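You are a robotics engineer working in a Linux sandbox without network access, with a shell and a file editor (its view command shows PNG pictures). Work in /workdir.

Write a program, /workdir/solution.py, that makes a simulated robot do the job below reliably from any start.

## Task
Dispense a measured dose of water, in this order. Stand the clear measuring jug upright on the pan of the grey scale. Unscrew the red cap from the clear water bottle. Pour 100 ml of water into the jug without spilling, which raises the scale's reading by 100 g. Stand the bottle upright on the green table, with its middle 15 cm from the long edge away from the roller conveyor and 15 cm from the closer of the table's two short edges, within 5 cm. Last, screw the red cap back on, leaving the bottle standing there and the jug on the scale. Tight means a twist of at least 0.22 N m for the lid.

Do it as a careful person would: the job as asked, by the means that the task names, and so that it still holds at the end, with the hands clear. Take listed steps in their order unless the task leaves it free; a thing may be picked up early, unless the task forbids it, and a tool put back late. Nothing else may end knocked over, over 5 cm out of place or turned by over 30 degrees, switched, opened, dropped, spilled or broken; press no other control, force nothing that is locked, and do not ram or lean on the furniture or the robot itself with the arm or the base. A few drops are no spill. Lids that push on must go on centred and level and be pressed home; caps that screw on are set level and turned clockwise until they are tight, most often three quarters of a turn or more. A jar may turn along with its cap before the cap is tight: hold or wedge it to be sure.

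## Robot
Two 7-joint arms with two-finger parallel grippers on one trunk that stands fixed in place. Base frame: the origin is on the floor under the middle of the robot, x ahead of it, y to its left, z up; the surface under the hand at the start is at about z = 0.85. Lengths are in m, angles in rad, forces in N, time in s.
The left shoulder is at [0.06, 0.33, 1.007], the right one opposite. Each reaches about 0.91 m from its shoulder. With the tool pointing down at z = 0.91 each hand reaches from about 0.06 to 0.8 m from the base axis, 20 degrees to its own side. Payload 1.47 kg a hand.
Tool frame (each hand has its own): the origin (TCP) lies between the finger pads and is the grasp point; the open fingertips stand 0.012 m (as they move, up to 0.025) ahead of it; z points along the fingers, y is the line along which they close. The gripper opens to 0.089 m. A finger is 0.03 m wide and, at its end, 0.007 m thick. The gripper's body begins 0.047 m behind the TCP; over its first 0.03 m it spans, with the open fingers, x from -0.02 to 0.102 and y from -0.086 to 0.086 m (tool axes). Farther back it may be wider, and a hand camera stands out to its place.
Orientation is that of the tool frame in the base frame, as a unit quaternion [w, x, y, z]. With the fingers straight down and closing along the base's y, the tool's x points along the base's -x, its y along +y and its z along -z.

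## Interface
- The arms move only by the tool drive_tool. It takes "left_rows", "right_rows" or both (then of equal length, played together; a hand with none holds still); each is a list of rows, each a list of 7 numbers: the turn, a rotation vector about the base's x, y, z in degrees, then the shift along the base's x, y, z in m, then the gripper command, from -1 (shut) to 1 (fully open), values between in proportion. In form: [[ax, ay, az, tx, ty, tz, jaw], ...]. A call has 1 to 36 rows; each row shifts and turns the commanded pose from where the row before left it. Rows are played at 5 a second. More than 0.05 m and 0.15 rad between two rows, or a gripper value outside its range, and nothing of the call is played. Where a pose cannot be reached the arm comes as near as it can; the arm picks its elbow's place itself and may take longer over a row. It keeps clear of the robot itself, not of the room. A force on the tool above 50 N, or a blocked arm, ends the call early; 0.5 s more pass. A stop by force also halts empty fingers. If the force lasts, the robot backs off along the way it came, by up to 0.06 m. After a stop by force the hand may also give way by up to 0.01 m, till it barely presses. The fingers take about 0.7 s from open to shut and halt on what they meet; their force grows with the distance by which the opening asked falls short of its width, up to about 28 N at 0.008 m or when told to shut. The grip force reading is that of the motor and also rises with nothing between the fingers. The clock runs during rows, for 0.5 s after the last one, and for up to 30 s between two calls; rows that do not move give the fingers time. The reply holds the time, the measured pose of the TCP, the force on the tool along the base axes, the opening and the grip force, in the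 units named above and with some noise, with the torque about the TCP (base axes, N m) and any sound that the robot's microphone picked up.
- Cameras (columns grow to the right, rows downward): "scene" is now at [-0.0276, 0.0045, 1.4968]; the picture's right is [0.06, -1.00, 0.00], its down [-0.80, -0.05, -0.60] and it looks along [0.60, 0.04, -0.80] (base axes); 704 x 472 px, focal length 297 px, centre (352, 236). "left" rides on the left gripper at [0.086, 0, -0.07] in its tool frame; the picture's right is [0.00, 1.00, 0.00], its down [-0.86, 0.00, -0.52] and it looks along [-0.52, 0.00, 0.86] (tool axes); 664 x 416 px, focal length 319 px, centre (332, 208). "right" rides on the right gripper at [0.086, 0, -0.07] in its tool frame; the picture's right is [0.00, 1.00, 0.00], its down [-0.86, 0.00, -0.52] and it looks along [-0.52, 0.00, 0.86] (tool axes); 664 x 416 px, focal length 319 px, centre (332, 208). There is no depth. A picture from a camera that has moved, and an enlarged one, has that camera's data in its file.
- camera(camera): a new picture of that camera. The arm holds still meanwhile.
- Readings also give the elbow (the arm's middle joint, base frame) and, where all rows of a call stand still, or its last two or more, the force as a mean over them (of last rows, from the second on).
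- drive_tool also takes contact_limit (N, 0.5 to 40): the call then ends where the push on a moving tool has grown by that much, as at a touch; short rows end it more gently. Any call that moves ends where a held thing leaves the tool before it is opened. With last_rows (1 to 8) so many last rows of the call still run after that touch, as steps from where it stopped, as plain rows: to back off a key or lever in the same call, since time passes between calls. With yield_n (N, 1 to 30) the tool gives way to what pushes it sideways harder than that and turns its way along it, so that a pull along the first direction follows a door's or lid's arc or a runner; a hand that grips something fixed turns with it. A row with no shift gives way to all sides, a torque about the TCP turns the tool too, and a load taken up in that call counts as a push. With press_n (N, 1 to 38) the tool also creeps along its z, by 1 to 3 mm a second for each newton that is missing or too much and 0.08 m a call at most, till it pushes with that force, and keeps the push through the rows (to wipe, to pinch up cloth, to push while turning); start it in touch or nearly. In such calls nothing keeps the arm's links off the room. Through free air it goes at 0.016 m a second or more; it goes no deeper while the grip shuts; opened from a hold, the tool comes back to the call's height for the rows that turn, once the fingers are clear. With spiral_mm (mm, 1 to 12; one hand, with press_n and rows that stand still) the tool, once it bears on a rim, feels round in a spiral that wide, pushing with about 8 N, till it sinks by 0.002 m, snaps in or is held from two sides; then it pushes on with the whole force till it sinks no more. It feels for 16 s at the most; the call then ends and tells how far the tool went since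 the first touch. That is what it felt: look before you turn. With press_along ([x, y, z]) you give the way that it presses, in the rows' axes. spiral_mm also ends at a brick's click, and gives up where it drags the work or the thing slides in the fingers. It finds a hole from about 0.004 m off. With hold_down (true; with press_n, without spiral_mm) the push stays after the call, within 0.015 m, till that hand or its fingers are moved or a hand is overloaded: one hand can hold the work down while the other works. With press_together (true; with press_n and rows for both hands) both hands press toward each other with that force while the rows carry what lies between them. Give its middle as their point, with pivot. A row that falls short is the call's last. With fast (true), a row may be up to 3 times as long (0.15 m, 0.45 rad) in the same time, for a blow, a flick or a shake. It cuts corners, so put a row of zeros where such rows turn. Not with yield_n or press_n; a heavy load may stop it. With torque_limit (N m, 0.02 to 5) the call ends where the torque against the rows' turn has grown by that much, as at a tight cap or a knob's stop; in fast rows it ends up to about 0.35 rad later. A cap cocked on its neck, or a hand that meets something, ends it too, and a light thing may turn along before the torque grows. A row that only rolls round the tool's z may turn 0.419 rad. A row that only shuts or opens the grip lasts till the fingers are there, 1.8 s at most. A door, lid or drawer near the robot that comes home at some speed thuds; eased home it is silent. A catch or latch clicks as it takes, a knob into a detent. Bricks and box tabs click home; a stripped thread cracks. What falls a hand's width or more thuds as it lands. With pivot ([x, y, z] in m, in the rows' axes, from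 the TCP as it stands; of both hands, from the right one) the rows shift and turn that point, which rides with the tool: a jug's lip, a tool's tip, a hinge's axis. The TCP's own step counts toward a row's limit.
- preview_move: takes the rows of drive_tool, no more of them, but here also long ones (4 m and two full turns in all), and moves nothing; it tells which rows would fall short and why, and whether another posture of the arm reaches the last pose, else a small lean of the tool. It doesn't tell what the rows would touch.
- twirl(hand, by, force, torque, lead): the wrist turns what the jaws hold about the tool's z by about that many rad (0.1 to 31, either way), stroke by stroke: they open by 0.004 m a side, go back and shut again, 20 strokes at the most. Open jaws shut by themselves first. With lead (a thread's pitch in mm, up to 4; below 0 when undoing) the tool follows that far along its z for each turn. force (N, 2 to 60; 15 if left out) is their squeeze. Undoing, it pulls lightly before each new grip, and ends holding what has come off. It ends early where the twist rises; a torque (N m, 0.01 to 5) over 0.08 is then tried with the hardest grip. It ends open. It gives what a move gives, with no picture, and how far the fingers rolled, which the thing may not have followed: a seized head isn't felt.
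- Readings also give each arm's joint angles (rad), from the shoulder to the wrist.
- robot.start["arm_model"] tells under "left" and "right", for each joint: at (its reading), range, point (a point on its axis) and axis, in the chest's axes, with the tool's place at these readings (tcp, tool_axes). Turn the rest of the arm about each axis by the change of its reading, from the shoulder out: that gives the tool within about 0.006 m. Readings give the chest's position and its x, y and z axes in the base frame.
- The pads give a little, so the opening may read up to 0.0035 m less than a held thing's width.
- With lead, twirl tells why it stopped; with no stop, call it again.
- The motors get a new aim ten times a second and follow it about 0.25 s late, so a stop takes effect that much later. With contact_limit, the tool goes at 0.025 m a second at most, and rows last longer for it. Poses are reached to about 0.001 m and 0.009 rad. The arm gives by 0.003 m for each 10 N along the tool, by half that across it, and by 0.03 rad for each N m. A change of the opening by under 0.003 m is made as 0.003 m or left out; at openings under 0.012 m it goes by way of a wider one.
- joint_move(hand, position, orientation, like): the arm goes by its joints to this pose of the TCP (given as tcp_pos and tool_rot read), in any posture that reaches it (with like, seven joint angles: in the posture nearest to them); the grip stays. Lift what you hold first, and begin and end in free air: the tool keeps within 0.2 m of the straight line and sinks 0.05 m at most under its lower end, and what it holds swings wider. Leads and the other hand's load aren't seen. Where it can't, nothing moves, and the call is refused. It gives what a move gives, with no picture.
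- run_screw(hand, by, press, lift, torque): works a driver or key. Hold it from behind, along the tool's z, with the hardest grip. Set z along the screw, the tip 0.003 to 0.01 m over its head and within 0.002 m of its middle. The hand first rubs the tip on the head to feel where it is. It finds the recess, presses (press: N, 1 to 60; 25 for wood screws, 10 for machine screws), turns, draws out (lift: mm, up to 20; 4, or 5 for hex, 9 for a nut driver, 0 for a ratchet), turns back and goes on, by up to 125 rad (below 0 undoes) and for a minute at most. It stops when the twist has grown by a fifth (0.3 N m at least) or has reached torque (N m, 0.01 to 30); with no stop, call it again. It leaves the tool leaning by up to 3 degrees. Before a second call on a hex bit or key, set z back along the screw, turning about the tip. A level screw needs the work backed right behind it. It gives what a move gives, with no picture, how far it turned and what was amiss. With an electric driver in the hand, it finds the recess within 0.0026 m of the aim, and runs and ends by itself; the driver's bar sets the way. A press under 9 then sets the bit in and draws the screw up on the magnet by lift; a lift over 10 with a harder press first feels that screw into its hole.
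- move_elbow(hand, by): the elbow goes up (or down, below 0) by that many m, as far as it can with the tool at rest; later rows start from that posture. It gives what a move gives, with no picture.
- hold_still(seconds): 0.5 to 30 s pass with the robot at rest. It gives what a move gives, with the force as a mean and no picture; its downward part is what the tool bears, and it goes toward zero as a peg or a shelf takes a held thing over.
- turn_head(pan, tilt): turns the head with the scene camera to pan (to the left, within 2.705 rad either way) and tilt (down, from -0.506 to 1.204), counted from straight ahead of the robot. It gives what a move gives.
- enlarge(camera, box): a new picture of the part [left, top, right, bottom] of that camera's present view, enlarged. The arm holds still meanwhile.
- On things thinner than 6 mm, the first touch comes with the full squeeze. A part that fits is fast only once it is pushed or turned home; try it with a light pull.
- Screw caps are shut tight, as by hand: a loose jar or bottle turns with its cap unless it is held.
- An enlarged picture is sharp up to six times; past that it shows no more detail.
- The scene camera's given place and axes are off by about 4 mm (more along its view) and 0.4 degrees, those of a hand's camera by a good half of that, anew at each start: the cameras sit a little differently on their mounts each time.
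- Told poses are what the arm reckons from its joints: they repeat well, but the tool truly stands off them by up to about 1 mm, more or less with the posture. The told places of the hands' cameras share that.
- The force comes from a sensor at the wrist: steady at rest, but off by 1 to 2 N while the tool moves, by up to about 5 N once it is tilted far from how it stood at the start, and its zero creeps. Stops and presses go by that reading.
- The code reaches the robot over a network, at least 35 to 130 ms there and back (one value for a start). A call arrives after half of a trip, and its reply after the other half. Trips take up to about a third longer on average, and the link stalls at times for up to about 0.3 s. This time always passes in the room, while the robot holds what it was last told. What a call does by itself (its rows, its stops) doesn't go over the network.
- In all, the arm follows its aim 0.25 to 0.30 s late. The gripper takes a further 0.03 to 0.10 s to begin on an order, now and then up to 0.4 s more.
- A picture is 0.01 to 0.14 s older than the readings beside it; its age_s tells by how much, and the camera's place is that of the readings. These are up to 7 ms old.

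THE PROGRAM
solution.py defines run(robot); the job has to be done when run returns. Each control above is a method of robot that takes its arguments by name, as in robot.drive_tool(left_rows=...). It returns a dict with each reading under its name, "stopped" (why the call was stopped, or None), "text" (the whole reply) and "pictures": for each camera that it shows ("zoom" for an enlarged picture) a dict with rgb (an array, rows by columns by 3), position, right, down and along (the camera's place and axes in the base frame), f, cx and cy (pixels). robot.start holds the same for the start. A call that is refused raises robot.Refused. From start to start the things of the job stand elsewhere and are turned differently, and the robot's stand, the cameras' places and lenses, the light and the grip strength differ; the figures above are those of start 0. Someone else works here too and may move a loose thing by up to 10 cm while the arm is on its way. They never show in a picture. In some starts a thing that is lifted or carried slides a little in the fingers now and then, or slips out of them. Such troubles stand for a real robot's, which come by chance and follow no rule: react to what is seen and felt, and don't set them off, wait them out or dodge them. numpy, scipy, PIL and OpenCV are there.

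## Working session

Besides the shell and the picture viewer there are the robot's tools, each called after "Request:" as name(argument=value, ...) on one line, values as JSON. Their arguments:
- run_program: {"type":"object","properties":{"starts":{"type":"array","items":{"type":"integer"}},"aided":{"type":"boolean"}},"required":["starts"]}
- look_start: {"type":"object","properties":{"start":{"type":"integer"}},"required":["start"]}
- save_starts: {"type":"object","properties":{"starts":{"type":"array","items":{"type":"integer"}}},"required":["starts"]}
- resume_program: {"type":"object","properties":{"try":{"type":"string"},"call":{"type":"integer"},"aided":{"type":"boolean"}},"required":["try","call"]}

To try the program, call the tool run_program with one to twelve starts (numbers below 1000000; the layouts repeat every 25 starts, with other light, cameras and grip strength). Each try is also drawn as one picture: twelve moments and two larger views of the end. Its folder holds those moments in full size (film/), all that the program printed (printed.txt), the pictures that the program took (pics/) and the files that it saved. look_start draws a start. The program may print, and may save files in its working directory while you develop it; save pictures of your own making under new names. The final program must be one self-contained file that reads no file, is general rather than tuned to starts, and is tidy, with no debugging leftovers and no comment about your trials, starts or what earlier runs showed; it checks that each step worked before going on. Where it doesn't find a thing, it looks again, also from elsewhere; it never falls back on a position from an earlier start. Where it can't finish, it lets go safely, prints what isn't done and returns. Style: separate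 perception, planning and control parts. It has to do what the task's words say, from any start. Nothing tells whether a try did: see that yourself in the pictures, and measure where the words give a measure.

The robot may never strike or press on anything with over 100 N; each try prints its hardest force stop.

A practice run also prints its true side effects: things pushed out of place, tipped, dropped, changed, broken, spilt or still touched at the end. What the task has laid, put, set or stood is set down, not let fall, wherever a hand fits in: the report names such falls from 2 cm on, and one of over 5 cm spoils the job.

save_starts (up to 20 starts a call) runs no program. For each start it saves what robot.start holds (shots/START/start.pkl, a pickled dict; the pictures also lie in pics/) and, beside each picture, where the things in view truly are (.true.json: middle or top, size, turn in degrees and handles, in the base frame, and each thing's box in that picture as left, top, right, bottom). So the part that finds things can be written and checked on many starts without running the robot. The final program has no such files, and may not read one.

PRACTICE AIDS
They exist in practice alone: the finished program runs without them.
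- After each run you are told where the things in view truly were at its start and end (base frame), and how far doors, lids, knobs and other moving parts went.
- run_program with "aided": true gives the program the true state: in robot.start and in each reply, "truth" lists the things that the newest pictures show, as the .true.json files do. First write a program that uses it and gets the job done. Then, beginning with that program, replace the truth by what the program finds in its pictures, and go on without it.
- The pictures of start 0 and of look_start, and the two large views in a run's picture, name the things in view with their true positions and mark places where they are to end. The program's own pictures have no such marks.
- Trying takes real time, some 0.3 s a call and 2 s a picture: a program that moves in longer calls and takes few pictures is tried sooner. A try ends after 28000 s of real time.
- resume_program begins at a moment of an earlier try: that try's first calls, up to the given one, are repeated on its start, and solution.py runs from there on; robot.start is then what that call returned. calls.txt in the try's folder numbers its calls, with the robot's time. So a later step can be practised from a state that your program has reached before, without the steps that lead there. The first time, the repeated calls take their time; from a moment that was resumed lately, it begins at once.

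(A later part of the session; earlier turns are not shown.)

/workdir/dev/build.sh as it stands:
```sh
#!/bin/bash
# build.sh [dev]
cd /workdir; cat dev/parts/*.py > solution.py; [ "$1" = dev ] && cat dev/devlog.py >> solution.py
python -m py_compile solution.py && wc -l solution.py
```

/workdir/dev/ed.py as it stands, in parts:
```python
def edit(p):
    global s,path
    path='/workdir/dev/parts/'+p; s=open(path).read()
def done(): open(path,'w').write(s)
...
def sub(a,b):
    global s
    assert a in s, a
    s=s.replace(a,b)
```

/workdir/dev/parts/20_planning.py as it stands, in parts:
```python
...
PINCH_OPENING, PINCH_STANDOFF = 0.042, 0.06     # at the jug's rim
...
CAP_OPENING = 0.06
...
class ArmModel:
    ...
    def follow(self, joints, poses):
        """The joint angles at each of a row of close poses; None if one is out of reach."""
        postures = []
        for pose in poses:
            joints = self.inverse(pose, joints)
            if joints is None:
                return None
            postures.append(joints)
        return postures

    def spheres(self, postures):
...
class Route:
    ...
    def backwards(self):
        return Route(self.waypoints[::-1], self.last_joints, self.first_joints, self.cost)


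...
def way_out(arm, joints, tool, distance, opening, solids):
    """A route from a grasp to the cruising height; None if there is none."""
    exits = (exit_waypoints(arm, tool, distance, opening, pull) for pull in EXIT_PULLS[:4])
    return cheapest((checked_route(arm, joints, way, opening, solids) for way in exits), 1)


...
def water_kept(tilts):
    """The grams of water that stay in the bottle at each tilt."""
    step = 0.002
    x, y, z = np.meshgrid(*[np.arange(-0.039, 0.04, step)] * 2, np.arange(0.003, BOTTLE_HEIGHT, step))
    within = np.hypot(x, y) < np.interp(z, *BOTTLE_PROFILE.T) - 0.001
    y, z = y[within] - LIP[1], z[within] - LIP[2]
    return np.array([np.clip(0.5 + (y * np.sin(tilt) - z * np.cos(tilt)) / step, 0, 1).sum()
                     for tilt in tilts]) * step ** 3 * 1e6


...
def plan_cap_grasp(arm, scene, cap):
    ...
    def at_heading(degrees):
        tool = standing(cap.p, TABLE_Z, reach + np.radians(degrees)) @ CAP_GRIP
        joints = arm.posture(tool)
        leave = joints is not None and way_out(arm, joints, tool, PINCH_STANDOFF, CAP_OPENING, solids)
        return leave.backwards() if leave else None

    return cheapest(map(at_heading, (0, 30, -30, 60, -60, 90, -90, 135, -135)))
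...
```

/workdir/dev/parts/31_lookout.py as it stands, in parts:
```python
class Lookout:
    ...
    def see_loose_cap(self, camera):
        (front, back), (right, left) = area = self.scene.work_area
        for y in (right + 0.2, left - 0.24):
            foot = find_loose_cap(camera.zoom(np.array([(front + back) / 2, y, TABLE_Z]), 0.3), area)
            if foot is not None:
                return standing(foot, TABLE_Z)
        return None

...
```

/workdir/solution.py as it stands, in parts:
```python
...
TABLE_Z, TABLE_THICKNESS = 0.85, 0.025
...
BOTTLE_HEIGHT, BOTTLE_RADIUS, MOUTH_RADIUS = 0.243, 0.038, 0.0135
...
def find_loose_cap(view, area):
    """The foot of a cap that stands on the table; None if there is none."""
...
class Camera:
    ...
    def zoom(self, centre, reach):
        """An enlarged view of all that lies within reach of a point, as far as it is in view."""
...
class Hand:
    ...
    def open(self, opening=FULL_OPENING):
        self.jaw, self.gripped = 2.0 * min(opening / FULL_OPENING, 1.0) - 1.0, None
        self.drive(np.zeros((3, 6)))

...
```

```bash
cd /workdir; cat dev/parts/32_steps.py
```

```text
class Job:
    """The steps of the job.  After a setback, each can be begun again from its start."""

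    ATTEMPTS = 5

    def __init__(self, robot):
        self.rig = Rig(robot)
        self.left, self.right = self.rig.hands["left"], self.rig.hands["right"]
        self.lookout = self.scene = None
        self.bottle_grip = BOTTLE_GRIP      # the left tool in the frame of the held bottle
        self.dry_reading = None             # of the scale with the empty jug
        self.pour_heading, self.tilt = 0.0, 0.0

    def attempt(self, step):
        for left_to_try in reversed(range(self.ATTEMPTS)):
            try:
                if left_to_try < self.ATTEMPTS - 1 and self.lookout:
                    self.clear_up()
                return step()
            except Setback as setback:
                if not left_to_try:
                    raise JobError(setback) from setback
                print(f"Trying again: {setback}.")

    def survey(self):
        self.left.park()
        self.right.park()
        self.lookout = Lookout(self.rig)
        self.scene = self.lookout.scene
        self.lookout.update("scale", "bottle", "jug")

    # ---- Letting go ------------------------------------------------------------------

    def lower(self, hand, distance):
        """Bring what the hand holds straight down onto a surface about so far below it."""
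        if not hand.move([hand.pose.shifted(-(distance + 0.015) * UP)], step=0.004, touch=3.0):
            raise Setback(f"the {hand.load} found nothing to stand on")

    def back_away(self, hand):
        if rise_to_cruise(hand.pose, hand.width) > 0.005:
            hand.move(way_up(hand.arm, hand.joints, hand.pose, hand.width, self.scene)[1:])

    def withdraw(self, hand):
        self.back_away(hand)
        hand.park()

    def free_hands(self):
        """Set down the jug or the bottle, and take both hands aside.  The cap stays held."""
        for hand in (self.right, self.left):
            hand.gripped = hand.load
            if hand.load == "bottle" and self.tilt > 0.0:
                self.right_bottle()
            if hand.load in ("jug", "bottle"):
                hand.move([hand.pose.shifted(-0.08 * UP)], step=0.004, touch=3.0)
            if hand.load != "cap":
                hand.open(max(PINCH_OPENING, hand.width + 0.02))
            self.withdraw(hand)
        self.tilt = 0.0

    def clear_up(self):
        self.free_hands()
        if not self.scene.capped and not self.right.load:
            self.scene.capped = self.lookout.sees_cap_on_bottle()
        self.lookout.update("scale", "bottle", "jug")

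    def put_all_down(self):
        """Leave everything standing on the table, with the hands clear."""
        self.free_hands()
        if self.right.load:
            _, before, _ = self.reach_for_cap(place_for_cap(self.scene))
            self.right.move([before], step=0.015)
            self.lower(self.right, PINCH_STANDOFF)
            self.right.open(CAP_OPENING)
            self.withdraw(self.right)

    # ---- The jug ---------------------------------------------------------------------

    def place_jug(self):
        for _ in range(4):
            if self.scene.jug_is_on_pan:
                return
            self.carry_jug(self.pinch_jug())
            self.lookout.update("scale", "jug")
        raise JobError("the jug doesn't stay on the middle of the pan")

    def make_room_for_jug(self):
        table_end = self.scene.table.apply([GOAL_INSET, 0.0, 0.0])
        if flat_distance(self.scene.bottle.p, table_end) < 0.14:
            raise JobError("no hand can reach the jug's rim")
        self.hold_bottle()
        self.move_bottle(bottle_places(self.right.arm, self.scene, table_end))

    def pinch_jug(self):
        """Take the jug by its rim; gives the hand that has it."""
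        scene = self.scene
        arms = {side: hand.arm for side, hand in self.rig.hands.items() if not hand.load}
        grasp = plan_jug_grasp(arms, scene)
        if grasp is None:
            self.make_room_for_jug()
            raise Setback("the bottle stood in the jug's way")
        hand = self.rig.hands[grasp.side]
        above, before, _ = grasp.approach.waypoints
        hand.jump(above, grasp.approach.first_joints)
        hand.open(PINCH_OPENING)
        self.lookout.confirm("bottle")
        hand.feel_to(before, step=0.01)
        self.rig.wait(0.5)
        seen = refind_jug([hand.camera.look()], scene.jug, 0.03)
        shift = seen.pose.apply(JUG_LOAD.middle) - scene.jug.apply(JUG_LOAD.middle)
        if seen.quality < 0.3 or np.linalg.norm(shift) > 0.025:
            raise Setback("the jug has been moved")
        scene.jug = scene.jug.shifted(shift)
        hand.feel_to(before.shifted(shift))
        hand.feel_to(scene.jug @ grasp.grip)
        hand.grip("jug")
        views = [hand.camera.look(), self.rig.head.zoom(scene.jug.apply(JUG_LOAD.middle), 0.14)]
        seen = refit_pinched_jug(views, scene.jug, hand.pose.p)
        if seen.quality > 0.35:
            scene.jug = seen.pose
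        return hand

    def carry_jug(self, hand):
        scene = self.scene
        grip = scene.jug.inverse() @ hand.pose
        route = cheapest((jug_delivery(hand.arm, hand.joints, scene, grip, short)
                          for short in (0.0, 0.007, 0.014)), patience=1)
        if route is None:
            raise Setback("the jug can't be carried as it is held")
        _, lifted, *onward = route.waypoints
        hand.lift(lifted)
        if not hand.carry(onward):
            scene.jug = hand.pose @ grip.inverse()
            if scene.distance_to_scale(scene.jug.p) > JUG_FOOT_RADIUS - 0.005:
                raise Setback("the jug has slipped or met something")
            # It would topple if it were let go on the scale's edge.
            hand.move([pose.shifted(0.03 * UP) for pose in (hand.pose, onward[-1])], step=0.008)
        jug = hand.pose @ grip.inverse()
        scene.jug = standing(jug.p, scene.level_at(jug.p), jug.yaw)
        self.lookout.confirm("scale")
        self.lower(hand, jug.p[2] - scene.jug.p[2])
        hand.open(PINCH_OPENING)
        self.withdraw(hand)

    # ---- Holding the bottle ----------------------------------------------------------

    def see_neck(self, camera, foot, reach=0.02):
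        view = camera.zoom(foot + CAP_SEAT * UP, reach + 0.025)
        found = find_bottle(view, square_around(foot, reach + 0.02), self.scene.capped)
        if found is None:
            raise Setback("the bottle's neck isn't under the hand")
        return found

    def sight_neck(self):
        """Find the bottle's axis exactly, from two opposite views whose errors cancel."""
        right, foot = self.right, self.scene.bottle.p
        place, reach = watching_place(right.arm, foot), right.arm.heading_to(foot)
        if flat_distance(right.pose.p, place) > 0.03:
            right.jump(over_neck(place, reach - np.pi / 2, HOVER_HEIGHT))
        first = np.sign(wrap(right.pose.yaw - reach)) * np.pi / 2
        seen = []
        for swings in ([first], [0.0, -first]):
            right.move([over_neck(place, reach + swing, SIGHTING_HEIGHT) for swing in swings])
            self.rig.wait(0.5)
            seen.append(self.see_neck(right.camera, foot))
        if flat_distance(*seen) > 0.025:
            raise Setback("the bottle has been moved")
        right.camera.correct((seen[1] - seen[0]) / 2)
        self.scene.bottle = standing(np.mean(seen, axis=0), TABLE_Z, self.scene.bottle.yaw)

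    def hold_bottle(self):
        """Take the standing bottle in the left hand, while the right one watches its neck."""
        scene, left, right = self.scene, self.left, self.right
        if left.load:
            return
        self.lookout.update("bottle")
        route = plan_bottle_grasp(left.arm, scene)
        if route is None:
            raise JobError("the left hand can't reach round the bottle")
        ready, above, before, grasp = route.waypoints
        left.jump(ready, route.first_joints)
        left.open()
        left.move([above])
        self.lookout.confirm("bottle")
        left.feel_to(before, step=0.01)
        self.lookout.confirm("bottle")
        scene.bottle = grasp @ BOTTLE_GRIP.inverse()
        self.grip_bottle(distances=(0.06, 0.03, 0.0))

    def grip_bottle(self, distances):
        """Bring the open left hand up to the bottle by stages, and shut it."""
        scene, left = self.scene, self.left
        self.sight_neck()
        for distance in distances:
            left.feel_to(backed_off(scene.bottle @ BOTTLE_GRIP, distance))
            neck = self.see_neck(self.right.camera, scene.bottle.p)
            if flat_distance(neck, scene.bottle.p) > 0.004:
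                raise Setback("the bottle has been moved")
        left.grip("bottle")
        self.sight_neck()
        self.bottle_grip = scene.bottle.inverse() @ left.pose

    def carry_bottle(self, route):
        """Take the held bottle along a route; gives the grams of water in it."""
        _, lifted, *onward = route.waypoints
        water = self.left.lift(lifted) / 0.00981 - BOTTLE_MASS_G
        arrived = self.left.carry(onward)
        bottle = self.left.pose @ self.bottle_grip.inverse()
        self.scene.bottle = standing(bottle.p, TABLE_Z, bottle.yaw)
        if not arrived:
            raise Setback("the bottle has slipped or met something")
        return water

    def move_bottle(self, places):
        """Stand the held bottle on the first of some places that will do, and grip it anew."""
        left = self.left
        self.back_away(self.right)
        route = plan_bottle_move(left.arm, left.joints, self.scene, self.bottle_grip,
                                 left.pose @ self.bottle_grip.inverse(), places)
        if route is None:
            raise Setback("the left hand can't move the bottle as it is held")
        self.carry_bottle(route)
        self.lower(left, BOTTLE_LIFT)
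        left.open()
        self.grip_bottle(distances=(0.0,))

    def open_bottle(self):
        if not self.scene.capped:
            return
        self.hold_bottle()
        if not reaches_over(self.right.arm, self.scene.bottle.p):
            self.move_bottle(bottle_places(self.right.arm, self.scene, self.scene.bottle.p))
        right, foot = self.right, self.scene.bottle.p
        right.open(CAP_OPENING)
        right.settle_at(over_neck(foot, 0.0, 0.03))
        right.feel_to(over_neck(foot, 0.0, 0.0))
        if not any("come off" in right.twirl(by=-12.0, force=40.0, lead=-3.0) for _ in range(3)):
            raise Setback("the cap doesn't come off")
        right.grip("cap")
        self.scene.capped = False
        right.move([right.pose.shifted(0.04 * UP)], step=0.006)
        right.move([right.pose.shifted(0.06 * UP)])
        right.unwind()

    # ---- Pouring ---------------------------------------------------------------------

    def read_scale(self):
        scale = self.scene.scale
        return read_display(self.right.camera.zoom(scale.apply(DISPLAY_CENTRE), 0.055), scale)

    def steady_grams(self):
        """The reading once it has come to rest; None if the display can't be read."""
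        last = None
        for _ in range(6):
            self.rig.wait(1.0)
            grams = self.read_scale()
            if grams is not None and grams == last:
                break
            last = grams
        return last

    def watch_scale(self):
        """Bring the right hand's camera to where it reads the display; gives the reading."""
        camera = self.right.camera
        for pose, joints in reading_poses(self.right.arm, self.scene, camera.mounted.position):
            self.right.jump(pose, joints)
            self.scene.scale = self.lookout.see_scale(camera) or self.scene.scale
            grams = self.steady_grams()
            if grams is not None:
                return grams
        raise Setback("the scale's display can't be read")

    def confirm_jug(self):
        jug = self.lookout.see_jug_near(self.right.camera, self.scene.jug, 0.025)
        if jug is None or flat_distance(jug.p, self.scene.pan) > 0.04:
            raise Setback("the jug isn't on the pan")
        return jug

    def pour(self):
        self.place_jug()
        self.open_bottle()
        self.hold_bottle()
        scene, left = self.scene, self.left
        grams = self.watch_scale()
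        scene.jug = self.confirm_jug()
        if self.dry_reading is None:
            self.dry_reading = grams
        plan = plan_pour(left.arm, left.joints, scene, self.bottle_grip, scene.bottle)
        if plan is None:
            raise Setback("the left hand can't tip the bottle over the jug")
        self.pour_heading, route = plan
        water = self.carry_bottle(route)
        if flat_distance(self.confirm_jug().p, scene.jug.p) > 0.01:
            raise Setback("the jug has been moved")
        doser = Doser(water, self.dry_reading + DOSE_G - grams)
        while not doser.is_done:
            if doser.tilt >= MAX_TILT:
                raise JobError("no more water comes")
            self.pour_a_dash(doser)
            grams = self.steady_grams() or self.watch_scale()
            doser.note(self.dry_reading + DOSE_G - grams)
        self.tip_through([0.0], 0.06)
        print(f"Poured {grams - self.dry_reading} g.")

    def tip_through(self, tilts, turn_step, touch=None):
        """Tip the bottle to each tilt in turn; one that is repeated is held for a row."""
        path = []
        for start, end in zip([self.tilt] + tilts, tilts):
            path += tilting_path(self.scene.jug, self.pour_heading, self.bottle_grip, start, end)
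        try:
            return self.left.move(path, step=0.015, turn_step=turn_step, touch=touch)
        finally:
            reached = (self.left.pose @ self.bottle_grip.inverse()).tilt
            self.tilt = reached if self.left.aim is None else tilts[-1]

    def right_bottle(self):
        """Tip the bottle back with care; if its foot meets the table, it has slid down."""
        for _ in range(6):
            if not self.tip_through([0.0], 0.06, touch=6.0):
                return
            self.bottle_grip = self.bottle_grip.shifted(0.015 * UP)

    def check_lip(self):
        """Make up for any slide of the tipped bottle in the fingers."""
        bottle = self.left.pose @ self.bottle_grip.inverse()
        for camera in (self.right.camera, self.rig.head):
            slide = bottle_slide(camera.zoom(bottle.apply((CAP_SEAT - 0.02) * UP), 0.07), bottle)
            if slide is not None:
                break
        else:
            raise Setback("the bottle's neck isn't where it should be")
        if np.linalg.norm(slide) < 0.01:
            return
        self.bottle_grip = self.bottle_grip.shifted(-slide)
        if self.bottle_grip.gap(BOTTLE_GRIP)[0] > 0.03:
            raise Setback("the bottle has slid too far in the fingers")
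        self.tip_through([self.tilt], 0.03)

    def pour_a_dash(self, doser):
        resting = doser.tilt - doser.PAUSE
        if self.tilt < resting - doser.PAUSE:
            self.tip_through([resting - doser.PAUSE], 0.06)
        self.check_lip()
        held = [doser.tilt] * round(doser.seconds * ROWS_PER_SECOND)
        self.tip_through([doser.tilt] + held + [resting], 0.03)

    # ---- Closing the bottle ----------------------------------------------------------

    def stand_bottle(self):
        self.hold_bottle()
        self.move_bottle([self.scene.goal])
        if not self.scene.bottle_is_in_place:
            raise Setback("the bottle isn't in its place")

    def reach_for_cap(self, cap):
        """Bring the right hand high over a place on the table; gives the waypoints down to it."""
        route = plan_cap_grasp(self.right.arm, self.scene, cap)
        if route is None:
            raise JobError("the right hand can't reach the cap's place on the table")
        self.right.jump(route.waypoints[0], route.first_joints)
        return route.waypoints

    def fetch_cap(self):
        """Pick the cap up from the table."""
        right = self.right
        self.free_hands()
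        cap = self.lookout.search("cap", self.lookout.see_loose_cap)
        _, before, grasp = self.reach_for_cap(cap)
        right.open(CAP_OPENING)
        right.feel_to(before, step=0.01)
        self.rig.wait(0.5)
        foot = find_loose_cap(right.camera.zoom(cap.p, 0.06), square_around(cap.p, 0.035))
        if foot is None:
            raise Setback("the cap has been moved")
        right.move([before.shifted(foot - cap.p)])
        right.feel_to(grasp.shifted(foot - cap.p))
        right.grip("cap")
        self.withdraw(right)

    def sight_held_cap(self, heading):
        """The right tool in the frame of its cap, as two cameras set right on the neck see it."""
        right, foot = self.right, self.scene.bottle.p
        right.move([over_neck(foot, angle, SIGHTING_HEIGHT) for angle in (0.0, heading)])
        self.rig.wait(0.5)
        views = []
        for camera in (right.camera, self.rig.head):
            view = camera.zoom(foot + (CAP_SEAT + 0.05) * UP, 0.06)
            seen = find_bottle(view, square_around(foot, 0.04), capped=False)
            if seen is not None:
                views.append(view.moved(Pose(foot - seen, np.eye(3))))
        cap = find_held_cap(views, right.pose @ CAP_GRIP.inverse()) if len(views) == 2 else None
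        return cap and cap.inverse() @ right.pose

    def set_cap_on_neck(self, heading):
        """Bring the cap down over the neck, and let go once it rests on the thread."""
        right, foot = self.right, self.scene.bottle.p
        seen = self.sight_held_cap(heading)
        grip = seen or CAP_GRIP
        if grip.gap(CAP_GRIP)[0] > 0.023:
            self.put_all_down()
            raise Setback("the cap has slid too far into the hand")

        def is_on_rim():
            return (right.pose @ grip.inverse()).p[2] - foot[2] - CAP_SEAT > CAP_REST + 0.005

        right.settle_at(over_neck(foot, heading, 0.03, grip))
        if not right.move([over_neck(foot, heading, -0.02, grip)], step=0.002, touch=3.0):
            raise Setback("the cap finds no neck")
        if is_on_rim() or not seen:
            right.feel_in()
        if is_on_rim():
            raise Setback("the cap doesn't go over the neck")
        right.open(CAP_OPENING)
        self.scene.capped = True

    def cap_is_seated(self):
        foot = self.scene.bottle.p
        rises = (cap_rise(camera.zoom(foot + CAP_SEAT * UP, 0.05), foot)
                 for camera in (self.rig.head, self.right.camera))
        return any(rise is not None and rise < 0.002 for rise in rises)

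    def close_bottle(self):
        if not self.scene.capped and not self.right.load:
            self.fetch_cap()
        self.hold_bottle()
        if not self.scene.bottle_is_in_place:
            self.stand_bottle()
        right, foot = self.right, self.scene.bottle.p
        heading = heading_of(foot - self.rig.head.mounted.position)
        if right.load:
            self.set_cap_on_neck(heading)
        right.open(CAP_OPENING)
        right.settle_at(over_neck(foot, heading, CAP_REST))
        if not any("rose to the torque" in right.twirl(by=12.0, force=30.0, lead=3.0,
                                                       torque=CAP_TORQUE) for _ in range(2)):
            raise Setback("the cap doesn't get tight")
        right.open(CAP_OPENING)
        right.move([right.pose.shifted(0.05 * UP)])
        self.rig.wait(0.5)
        if not self.cap_is_seated():
            self.open_bottle()
            raise Setback("the cap had got tight before it was down")

    def finish(self):
        self.withdraw(self.right)
        self.left.open()
        self.withdraw(self.left)
        self.lookout.update("scale", "bottle", "jug")
        self.place_jug()
        if not self.scene.bottle_is_in_place:
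            self.stand_bottle()
            raise Setback("the bottle had left its place")


def run(robot):
    job = Job(robot)
    steps = [("find the things", job.survey),
             ("stand the jug on the scale", job.place_jug),
             ("unscrew the cap", job.open_bottle),
             ("pour the water", job.pour),
             ("stand the bottle in its place", job.stand_bottle),
             ("screw the cap on", job.close_bottle),
             ("clear the hands", job.finish)]
    for done, (_, step) in enumerate(steps):
        try:
            job.attempt(step)
        except JobError as error:
            print(f"Stopped: {error}. Not done: {'; '.join(name for name, _ in steps[done:])}.")
            break
    else:
        print("All steps are done.")
        return
    try:
        if job.scene:
            job.put_all_down()
    except (Setback, JobError) as error:
        print(f"The hands could not be cleared: {error}.")
```

```bash
cd /workdir; cat dev/ed.py; echo ----; cat dev/hooks.py; echo ----; cat dev/devlog.py; echo ---; cat dev/lg.sh; awk 'length>100 {print FILENAME": "FNR": "length}' dev/parts/*.py; ls runs | tail -5
```

```text
def edit(p):
    global s,path
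    path='/workdir/dev/parts/'+p; s=open(path).read()
def done(): open(path,'w').write(s)
def rep(a,b,new):
    global s
    i=s.index(a); j=s.index(b,i) if b else len(s); s=s[:i]+new+s[j:]
def sub(a,b):
    global s
    assert a in s, a
    s=s.replace(a,b)
----

# ---- dev scenarios
_SC = {}
def _loosen(hand, extra=0.006, rows=1):
    jaw = hand.jaw
    hand.jaw = 2.0 * (hand.width + extra) / FULL_OPENING - 1.0
    hand.drive(np.zeros((rows, 6))); hand.jaw = jaw; hand.drive(np.zeros((2, 6)))
    print("HOOK loosened", hand.side, file=_LOG); print("HOOK", _SC)
def _once(name):
    if _SC.get("name") == name and not _SC.get("done"):
        _SC["done"] = True; return True
_shc = Job.sight_held_cap
def _shc2(self, h):
    r = _shc(self, h)
    return CAP_GRIP.shifted(-0.024 * UP) if _once("deep") else r
Job.sight_held_cap = _shc2
_ws = Job.watch_scale
def _ws2(self):
    r = _ws(self)
    if _once("capdrop"): _loosen(self.right)
    return r
Job.watch_scale = _ws2
_mv = Hand.move
def _mv2(self, w, step=0.03, **k):
    if self.load == "cap" and step == 0.006 and _once("capneck"):
        _mv(self, [self.pose.shifted(0.008 * UP)], step=step); _loosen(self); self.check_load()
    if self.load == "cap" and step == 0.006 and _once("caplift"):
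        _mv(self, [self.pose.shifted(0.07 * UP)], step=step); _loosen(self); self.check_load()
    if self.load == "jug" and k.get("touch") and step == 0.012:
        d = _JOB[0].scene.distance_to_scale(self.pose.p + self.pose.R @ _JOB[1])
        if (d < 0.025 and _once("jugedge")) or (d < 0.12 and _once("jugtable")): _loosen(self, 0.003)
    return _mv(self, w, step=step, **k)
Hand.move = _mv2
_JOB = [None, None]
_cj = Job.carry_jug
def _cj2(self, hand):
    _JOB[:] = self, hand.pose.inverse().apply(self.scene.jug.p); return _cj(self, hand)
Job.carry_jug = _cj2
_pd = Job.pour_a_dash
def _pd2(self, d):
    if _once("tiltslip"):
        self.tip_through([0.3], 0.06); _loosen(self.left, 0.004)
    if _once("stop"): raise JobError("test")
    return _pd(self, d)
Job.pour_a_dash = _pd2
_run = run
def run(robot):
    b = [x for x in robot.start["truth"] if x["name"] == "deionised water bottle"][0]["centre"]
    for (x, y), name in _MAP.items():
        if abs(b[0] - x) + abs(b[1] - y) < 0.004: _SC["name"] = name
    _run(robot)
_mv3 = Hand.move
def _mv4(self, w, step=0.03, **k):
    if self.load == "bottle" and k.get("touch") and step == 0.012 and _JOB2 and flat_distance(self.pose.p, _JOB2[0].scene.pan) < 0.195 and _once("lateslip"):
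        _loosen(self, 0.004)
    return _mv3(self, w, step=step, **k)
Hand.move = _mv4
_JOB2 = []
_sv = Job.survey
def _sv2(self):
    _JOB2[:] = [self]; return _sv(self)
Job.survey = _sv2
----


# ---- dev logging (not in the final file)
import functools, traceback
np.set_printoptions(precision=4, suppress=True, linewidth=200)
_LOG = open("log.txt", "w", buffering=1)
_N = [0]
_TR = {}
def _fmt(x):
    if isinstance(x, Sighting): return f"S({_fmt(x.pose)} q={x.quality:.2f})"
    if isinstance(x, Pose): return f"P({x.p} z{x.R[:,2].round(2)} yaw {np.degrees(x.yaw):.0f} tilt {np.degrees(x.tilt):.0f})"
    if isinstance(x, tuple): return "(" + ", ".join(map(_fmt, x)) + ")"
    return str(x)[:200]
_call = Rig.call
def _logged(self, control, **a):
    _N[0] += 1
    try: r = _call(self, control, **a)
    except Setback as e:
        print(_N[0], control, "REFUSED", e, file=_LOG); raise
    side = a.get("hand") or ("left" if "left_rows" in a else "right" if "right_rows" in a else None)
    line = f"{_N[0]} t={r.get('time_s')} {control} " + " ".join(f"{k}={len(v) if k.endswith('rows') else v}" for k, v in a.items() if k not in ("position", "orientation", "like"))
    if side: line += f" | {r[side+'_tcp_pos']} q{[round(x,1) for x in r[side+'_joint angles']]} F{r[side+'_ft_force']} T{r[side+'_ft_torque']} w{r[side+'_grip_width']}"
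    if control == "hold_still": line += f" L F{r['left_ft_force']} T{r['left_ft_torque']} R F{r['right_ft_force']}"
    ex = {k: v for k, v in r.items() if not k.startswith(("left", "right", "chest", "head", "truth", "pictures", "text", "time")) and v}
    if ex: line += f" {ex}"
    print(line, file=_LOG)
    t = r.get("truth")
    if t:
        if isinstance(t, dict): t = t.get("things", t)
        for x in t:
            v = (x.get("centre") or x.get("top"), x.get("yaw"), x.get("tilt"))
            short = {"measuring jug": "jug", "deionised water bottle": "bottle", "lid": "cap", "kitchen scale pan": "pan"}.get(x["name"])
            if short and v[0][0] < 0.85 and _TR.get(x["name"]) != v:
                _TR[x["name"]] = v
                held = [h for h in self.hands.values() if h.load == short]
                extra = f" INHAND {held[0].pose.inverse().apply(np.array(v[0], float)).round(4)}" if held else ""
                print("      truth", short, *v, extra, file=_LOG)
    return r
Rig.call = _logged
def _wrap(f, name):
    @functools.wraps(f)
    def g(*a, **k):
        r = f(*a, **k); print("   ", name, "->", _fmt(r), file=_LOG); return r
    return g
for _n in "find_table find_scale find_upright_jug find_lying_jug refit_pinched_jug find_bottle cap_rise find_held_cap bottle_slide find_loose_cap read_display".split() + globals().get("_MORE", []):
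    if _n in globals(): globals()[_n] = _wrap(globals()[_n], _n)
def _step(f, name):
    @functools.wraps(f)
    def g(*a, **k):
        print("==", name, file=_LOG)
        try: r = f(*a, **k)
        except Exception as e:
            print("== exception in", name, repr(e), file=_LOG); raise
        if r is not None: print("==", name, "->", _fmt(r), file=_LOG)
        return r
    return g
for _n, _f in list(vars(Job).items()):
    if callable(_f) and not _n.startswith("_") and _n not in ("read_scale", "tip_through", "steady_grams", "pour_a_dash", "check_lip", "see_neck", "attempt"): setattr(Job, _n, _step(_f, _n))
_dn = Doser.note
def _dn2(self, missing):
    print(f"    DASH {np.degrees(self.tilt):.2f} {self.seconds:.1f}s kept {self.kept:.0f} -> missing {missing}", file=_LOG); _dn(self, missing)
Doser.note = _dn2
_rf = Hand.resting_force
def _rf2(self, *a):
    r = _rf(self, *a); print("    REST", self.side, self.load, r, file=_LOG); return r
Hand.resting_force = _rf2
---
#!/bin/bash
# lg.sh run from to : compact log excerpt by line numbers
sed -n "$2,$3p" /workdir/runs/$1/log.txt | grep -v "^== \(back_away\|withdraw\|free_hands\)\|exception in" | sed 's/; the commanded pose.*//; s/the force on the tool/F/' | cut -c1-${4:-210}
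dev/parts/20_planning.py: 548: 102
dev/parts/20_planning.py: 607: 102
dev/parts/31_lookout.py: 81: 101
036_start14
036_start19
036_start23
036_start35
036_start6
```

```bash
cd /workdir; python - <<'E'
exec(open('dev/ed.py').read())
edit('32_steps.py')
sub("if seen.quality < 0.3 or","if seen.quality < 0.25 or")
done()
edit('20_planning.py')
sub("""    x, y, z = np.meshgrid(*[np.arange(-0.039, 0.04, step)] * 2, np.arange(0.003, BOTTLE_HEIGHT, step))
""","""    across = np.arange(-0.039, 0.04, step)
    x, y, z = np.meshgrid(across, across, np.arange(0.003, BOTTLE_HEIGHT, step))
""")
sub("""        leave = joints is not None and way_out(arm, joints, tool, PINCH_STANDOFF, CAP_OPENING, solids)
        return leave.backwards() if leave else None
""","""        if joints is None:
            return None
        leave = way_out(arm, joints, tool, PINCH_STANDOFF, CAP_OPENING, solids)
        return leave and leave.backwards()
""")
done()
edit('31_lookout.py')
sub("""            foot = find_loose_cap(camera.zoom(np.array([(front + back) / 2, y, TABLE_Z]), 0.3), area)
""","""            view = camera.zoom(np.array([(front + back) / 2, y, TABLE_Z]), 0.3)
            foot = find_loose_cap(view, area)
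""")
done()
E
dev/build.sh; awk 'length>100 {print FILENAME": "FNR": "length}' solution.py
python - <<'E'
import ast,re
src=open('/workdir/solution.py').read()
t=ast.parse(src)
names=set()
for n in ast.walk(t):
    if isinstance(n,(ast.FunctionDef,ast.ClassDef)): names.add(n.name)
    if isinstance(n,ast.Name) and isinstance(n.ctx,ast.Store): names.add(n.id)
    if isinstance(n,ast.Attribute) and isinstance(n.ctx,ast.Store): names.add(n.attr)
    if isinstance(n,ast.arg): names.add(n.arg)
for n in sorted(names):
    if len(re.findall(r'\b'+re.escape(n)+r'\b',src))<2: print('once:',n)
# unused locals
for f in ast.walk(t):
    if isinstance(f,ast.FunctionDef):
        st={n.id for n in ast.walk(f) if isinstance(n,ast.Name) and isinstance(n.ctx,ast.Store)}|{a.arg for a in f.args.args}
        ld={n.id for n in ast.walk(f) if isinstance(n,ast.Name) and isinstance(n.ctx,ast.Load)}
        u=st-ld-{'_','self'}
        if u: print(f.name,u)
E
python -m pyflakes solution.py 2>&1 | head
```

```text
2212 solution.py
once: __matmul__
once: run
once: see_bottle
once: see_jug
hold_bottle {'right'}
python3.13: No module named pyflakes
```

```bash
cd /workdir; python - <<'E'
exec(open('dev/ed.py').read())
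edit('32_steps.py')
sub("""        scene, left, right = self.scene, self.left, self.right
        if left.load:
            return""","""        scene, left = self.scene, self.left
        if left.load:
            return""")
done()
E
cat > dev/hook_room.py <<'E'

_pjg = plan_jug_grasp
_first = [True]
def plan_jug_grasp(arms, scene):
    if _first[0]:
        _first[0] = False
        return None
    return _pjg(arms, scene)
E
dev/build.sh dev; cat dev/hook_room.py >> solution.py; python dev/layouts.py 2>&1 | head -30
```

```text
2278 solution.py
Traceback (most recent call last):
  File "/workdir/dev/layouts.py", line 15, in <module>
    ARMS={h:ArmModel(_d['arm_model'][h],Pose(np.array(_d['chest position']),np.eye(3))) for h in ('left','right')}
            ^^^^^^^^
NameError: name 'ArmModel' is not defined
```

Request:
run_program(starts=[201,378,206], aided=true)

```text
start 201: the program ran to its end; ended at 26 s after 15 calls; force stops 0; side effects: none; picture: runs/037_start201/film.png
truly, at the start (base frame, m): measuring jug middle [0.405, 0.214, 0.922], turned -88.0 degrees; kitchen scale pan top [0.65, 0.052, 0.868], turned 180.0 degrees; deionised water bottle middle [0.386, -0.193, 0.971], turned 4.0 degrees; deburring table top [0.45, 0.18, 0.85], turned 180.0 degrees; lid middle [0.386, -0.193, 1.085], turned 4.0 degrees
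truly, at the end (base frame, m): measuring jug middle [0.405, 0.214, 0.922], turned -88.0 degrees; kitchen scale pan top [0.65, 0.052, 0.868], turned 180.0 degrees; deionised water bottle middle [0.386, -0.193, 0.971], turned 4.0 degrees; deburring table top [0.45, 0.18, 0.85], turned 180.0 degrees; lid middle [0.386, -0.193, 1.085], turned 4.0 degrees
Stopped: no hand can reach the jug's rim. Not done: stand the jug on the scale; unscrew the cap; pour the water; stand the bottle in its place; screw the cap on; clear the hands.

start 378: the program ran to its end; ended at 701 s after 424 calls; force stops 0; side effects: none; picture: runs/037_start378/film.png
truly, at the start (base frame, m): measuring jug middle [0.497, 0.176, 0.898], turned 137.0 degrees; kitchen scale pan top [0.65, 0.002, 0.868], turned 180.0 degrees; deionised water bottle middle [0.441, -0.013, 0.971], turned -136.0 degrees; deburring table top [0.45, 0.13, 0.85], turned 180.0 degrees; lid middle [0.441, -0.013, 1.085], turned -136.0 degrees
truly, at the end (base frame, m): measuring jug middle [0.66, -0.01, 0.94], turned -47.0 degrees; kitchen scale pan top [0.65, 0.002, 0.868], turned 180.0 degrees; deionised water bottle middle [0.435, -0.204, 0.971], turned -150.0 degrees; deburring table top [0.45, 0.13, 0.85], turned 180.0 degrees; lid middle [0.435, -0.204, 1.086], turned 94.0 degrees
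truly, parts that move: kitchen scale tare button slides from 0 (shut) to 2 (open) mm: -0 at the start, -0 to -0 on the way, -0 at the end; abrasive disc turns from 0 (shut) to 360 (open) degrees: 0 at the start, 0 to 0 on the way, 0 at the end; deburrer switch turns from 0 (shut) to 60 (open) degrees: 0 at the start, 0 to 0 on the way, 0 at the end
Trying again: the bottle stood in the jug's way.
Poured 100 g.
All steps are done.

start 206: the program ran to its end; ended at 769 s after 502 calls; force stops 0; side effects: none; picture: runs/037_start206/film.png
truly, at the start (base frame, m): measuring jug middle [0.451, 0.164, 0.922], turned -12.0 degrees; kitchen scale pan top [0.65, 0.052, 0.868], turned 180.0 degrees; deionised water bottle middle [0.48, -0.088, 0.971], turned -25.0 degrees; deburring table top [0.45, 0.18, 0.85], turned 180.0 degrees; lid middle [0.48, -0.088, 1.085], turned -25.0 degrees; kitchen scale tare button middle [0.595, 0.156, 0.869], slid to -0.0 (shut 0.0, open 0.002)
truly, at the end (base frame, m): measuring jug middle [0.67, 0.043, 0.94], turned -22.0 degrees; kitchen scale pan top [0.65, 0.052, 0.868], turned 180.0 degrees; deionised water bottle middle [0.443, -0.153, 0.971], turned -36.0 degrees; deburring table top [0.45, 0.18, 0.85], turned 180.0 degrees; lid middle [0.443, -0.153, 1.086], turned -155.0 degrees
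truly, parts that move: kitchen scale tare button slides from 0 (shut) to 2 (open) mm: -0 at the start, -0 to -0 on the way, -0 at the end; abrasive disc turns from 0 (shut) to 360 (open) degrees: 0 at the start, 0 to 0 on the way, 0 at the end
Trying again: the bottle stood in the jug's way.
Trying again: the bottle doesn't hang on the left hand.
Trying again: the bottle has slipped or met something.
Poured 99 g.
All steps are done.
```

```bash
cd /workdir; grep -n "exception in\|^== [a-z_]*$" runs/037_start206/log.txt | grep -v "back_away\|withdraw" | head -70 | tr '\n' ';' | cut -c1-3000; echo; n=$(grep -n "doesn't hang" runs/037_start206/log.txt | head -1 | cut -d: -f1); dev/lg.sh 037_start206 $((n-12)) $((n+10))
```

```text
1:== survey;28:== place_jug;29:== pinch_jug;30:== make_room_for_jug;31:== hold_bottle;45:== grip_bottle;46:== sight_neck;71:== sight_neck;80:== move_bottle;84:== carry_bottle;139:== lower;146:== grip_bottle;147:== sight_neck;166:== sight_neck;175:== exception in pinch_jug Setback("the bottle stood in the jug's way");176:== exception in place_jug Setback("the bottle stood in the jug's way");177:== clear_up;178:== free_hands;201:== place_jug;202:== pinch_jug;222:== carry_jug;264:== lower;278:== open_bottle;279:== hold_bottle;293:== grip_bottle;294:== sight_neck;319:== sight_neck;347:== pour;348:== place_jug;349:== open_bottle;350:== hold_bottle;351:== watch_scale;365:== confirm_jug;369:== carry_bottle;374:== exception in carry_bottle Setback("the bottle doesn't hang on the left hand");375:== exception in pour Setback("the bottle doesn't hang on the left hand");376:== clear_up;377:== free_hands;397:== pour;398:== place_jug;399:== open_bottle;400:== hold_bottle;414:== grip_bottle;415:== sight_neck;442:== sight_neck;454:== watch_scale;467:== confirm_jug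;471:== carry_bottle;485:== exception in carry_bottle Setback('the bottle has slipped or met something');486:== exception in pour Setback('the bottle has slipped or met something');487:== clear_up;488:== free_hands;510:== pour;511:== place_jug;512:== open_bottle;513:== hold_bottle;527:== grip_bottle;528:== sight_neck;555:== sight_neck;566:== watch_scale;579:== confirm_jug;583:== carry_bottle;626:== confirm_jug;852:== stand_bottle;853:== hold_bottle;854:== move_bottle;856:== carry_bottle;901:== lower;906:== grip_bottle;907:== sight_neck;

187 t=None enlarge camera=right box=[302, 106, 372, 176]
    read_display -> 160
== watch_scale -> 160
== confirm_jug
188 t=None enlarge camera=right box=[305, 68, 506, 269]
    find_upright_jug -> S(P([0.6581 0.0486 0.868 ] z[0. 0. 1.] yaw -23 tilt 0) q=0.68)
== confirm_jug -> P([0.6581 0.0486 0.868 ] z[0. 0. 1.] yaw -23 tilt 0)
== carry_bottle
189 t=317.7 drive_tool left_rows=4 | [0.4028, -0.2122, 0.9939] q[1.1, 0.3, 0.1, 2.1, -2.2, 1.0, -0.6] F[-1.3, -1.9, 1.7] T[0.11, 0.02, 0.27] w0.0735
      truth bottle [0.407, -0.214, 0.972] -44.0 0  INHAND [0.0213 0.0004 0.007 ]
190 t=319.3 hold_still seconds=1.0 L F[-1.3, -2.0, 2.5] T[0.11, 0.02, 0.27] R F[0.1, -0.9, -0.2]
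    REST left bottle [-1.19 -1.98  2.39]
== clear_up
191 t=322.3 joint_move hand=right | [0.2803, -0.4596, 1.2707] q[-0.0, -0.5, -0.3, 1.6, -0.1, 2.1, 1.2] F[-0.1, -0.2, 0.0] T[0.02, 0.0, -0.02] w0.0345
      truth cap [0.28, -0.46, 1.252] 46.0 1  INHAND [0.0005 0.0003 0.0187]
192 t=323.3 hold_still seconds=0.5 L F[-1.2, -1.8, 2.9] T[0.1, 0.01, 0.24] R F[0.2, 0.0, -0.2]
193 t=324.4 drive_tool left_rows=20 contact_limit=3.0 | [0.4028, -0.2121, 0.9939] q[1.1, 0.3, 0.1, 2.1, -2.2, 1.0, -0.6] F[-0.7, -1.7, -0.2] T[0.06, 0.01, 0.21] w0.0735 {'stopped': "stopped in row 2 (left hand)
194 t=326.2 drive_tool left_rows=3 | [0.4028, -0.2121, 0.9938] q[1.1, 0.3, 0.1, 2.1, -2.2, 1.0, -0.6] F[-0.8, -1.1, -0.1] T[0.01, -0.01, 0.24] w0.0887
```

```bash
cd /workdir; rm -rf dev/parts_v5; cp -r dev/parts dev/parts_v5; dev/build.sh; grep -n -i "truth\|open(\"\|_LOG\|hook\|debug\|trial" solution.py
```

```text
2212 solution.py
```

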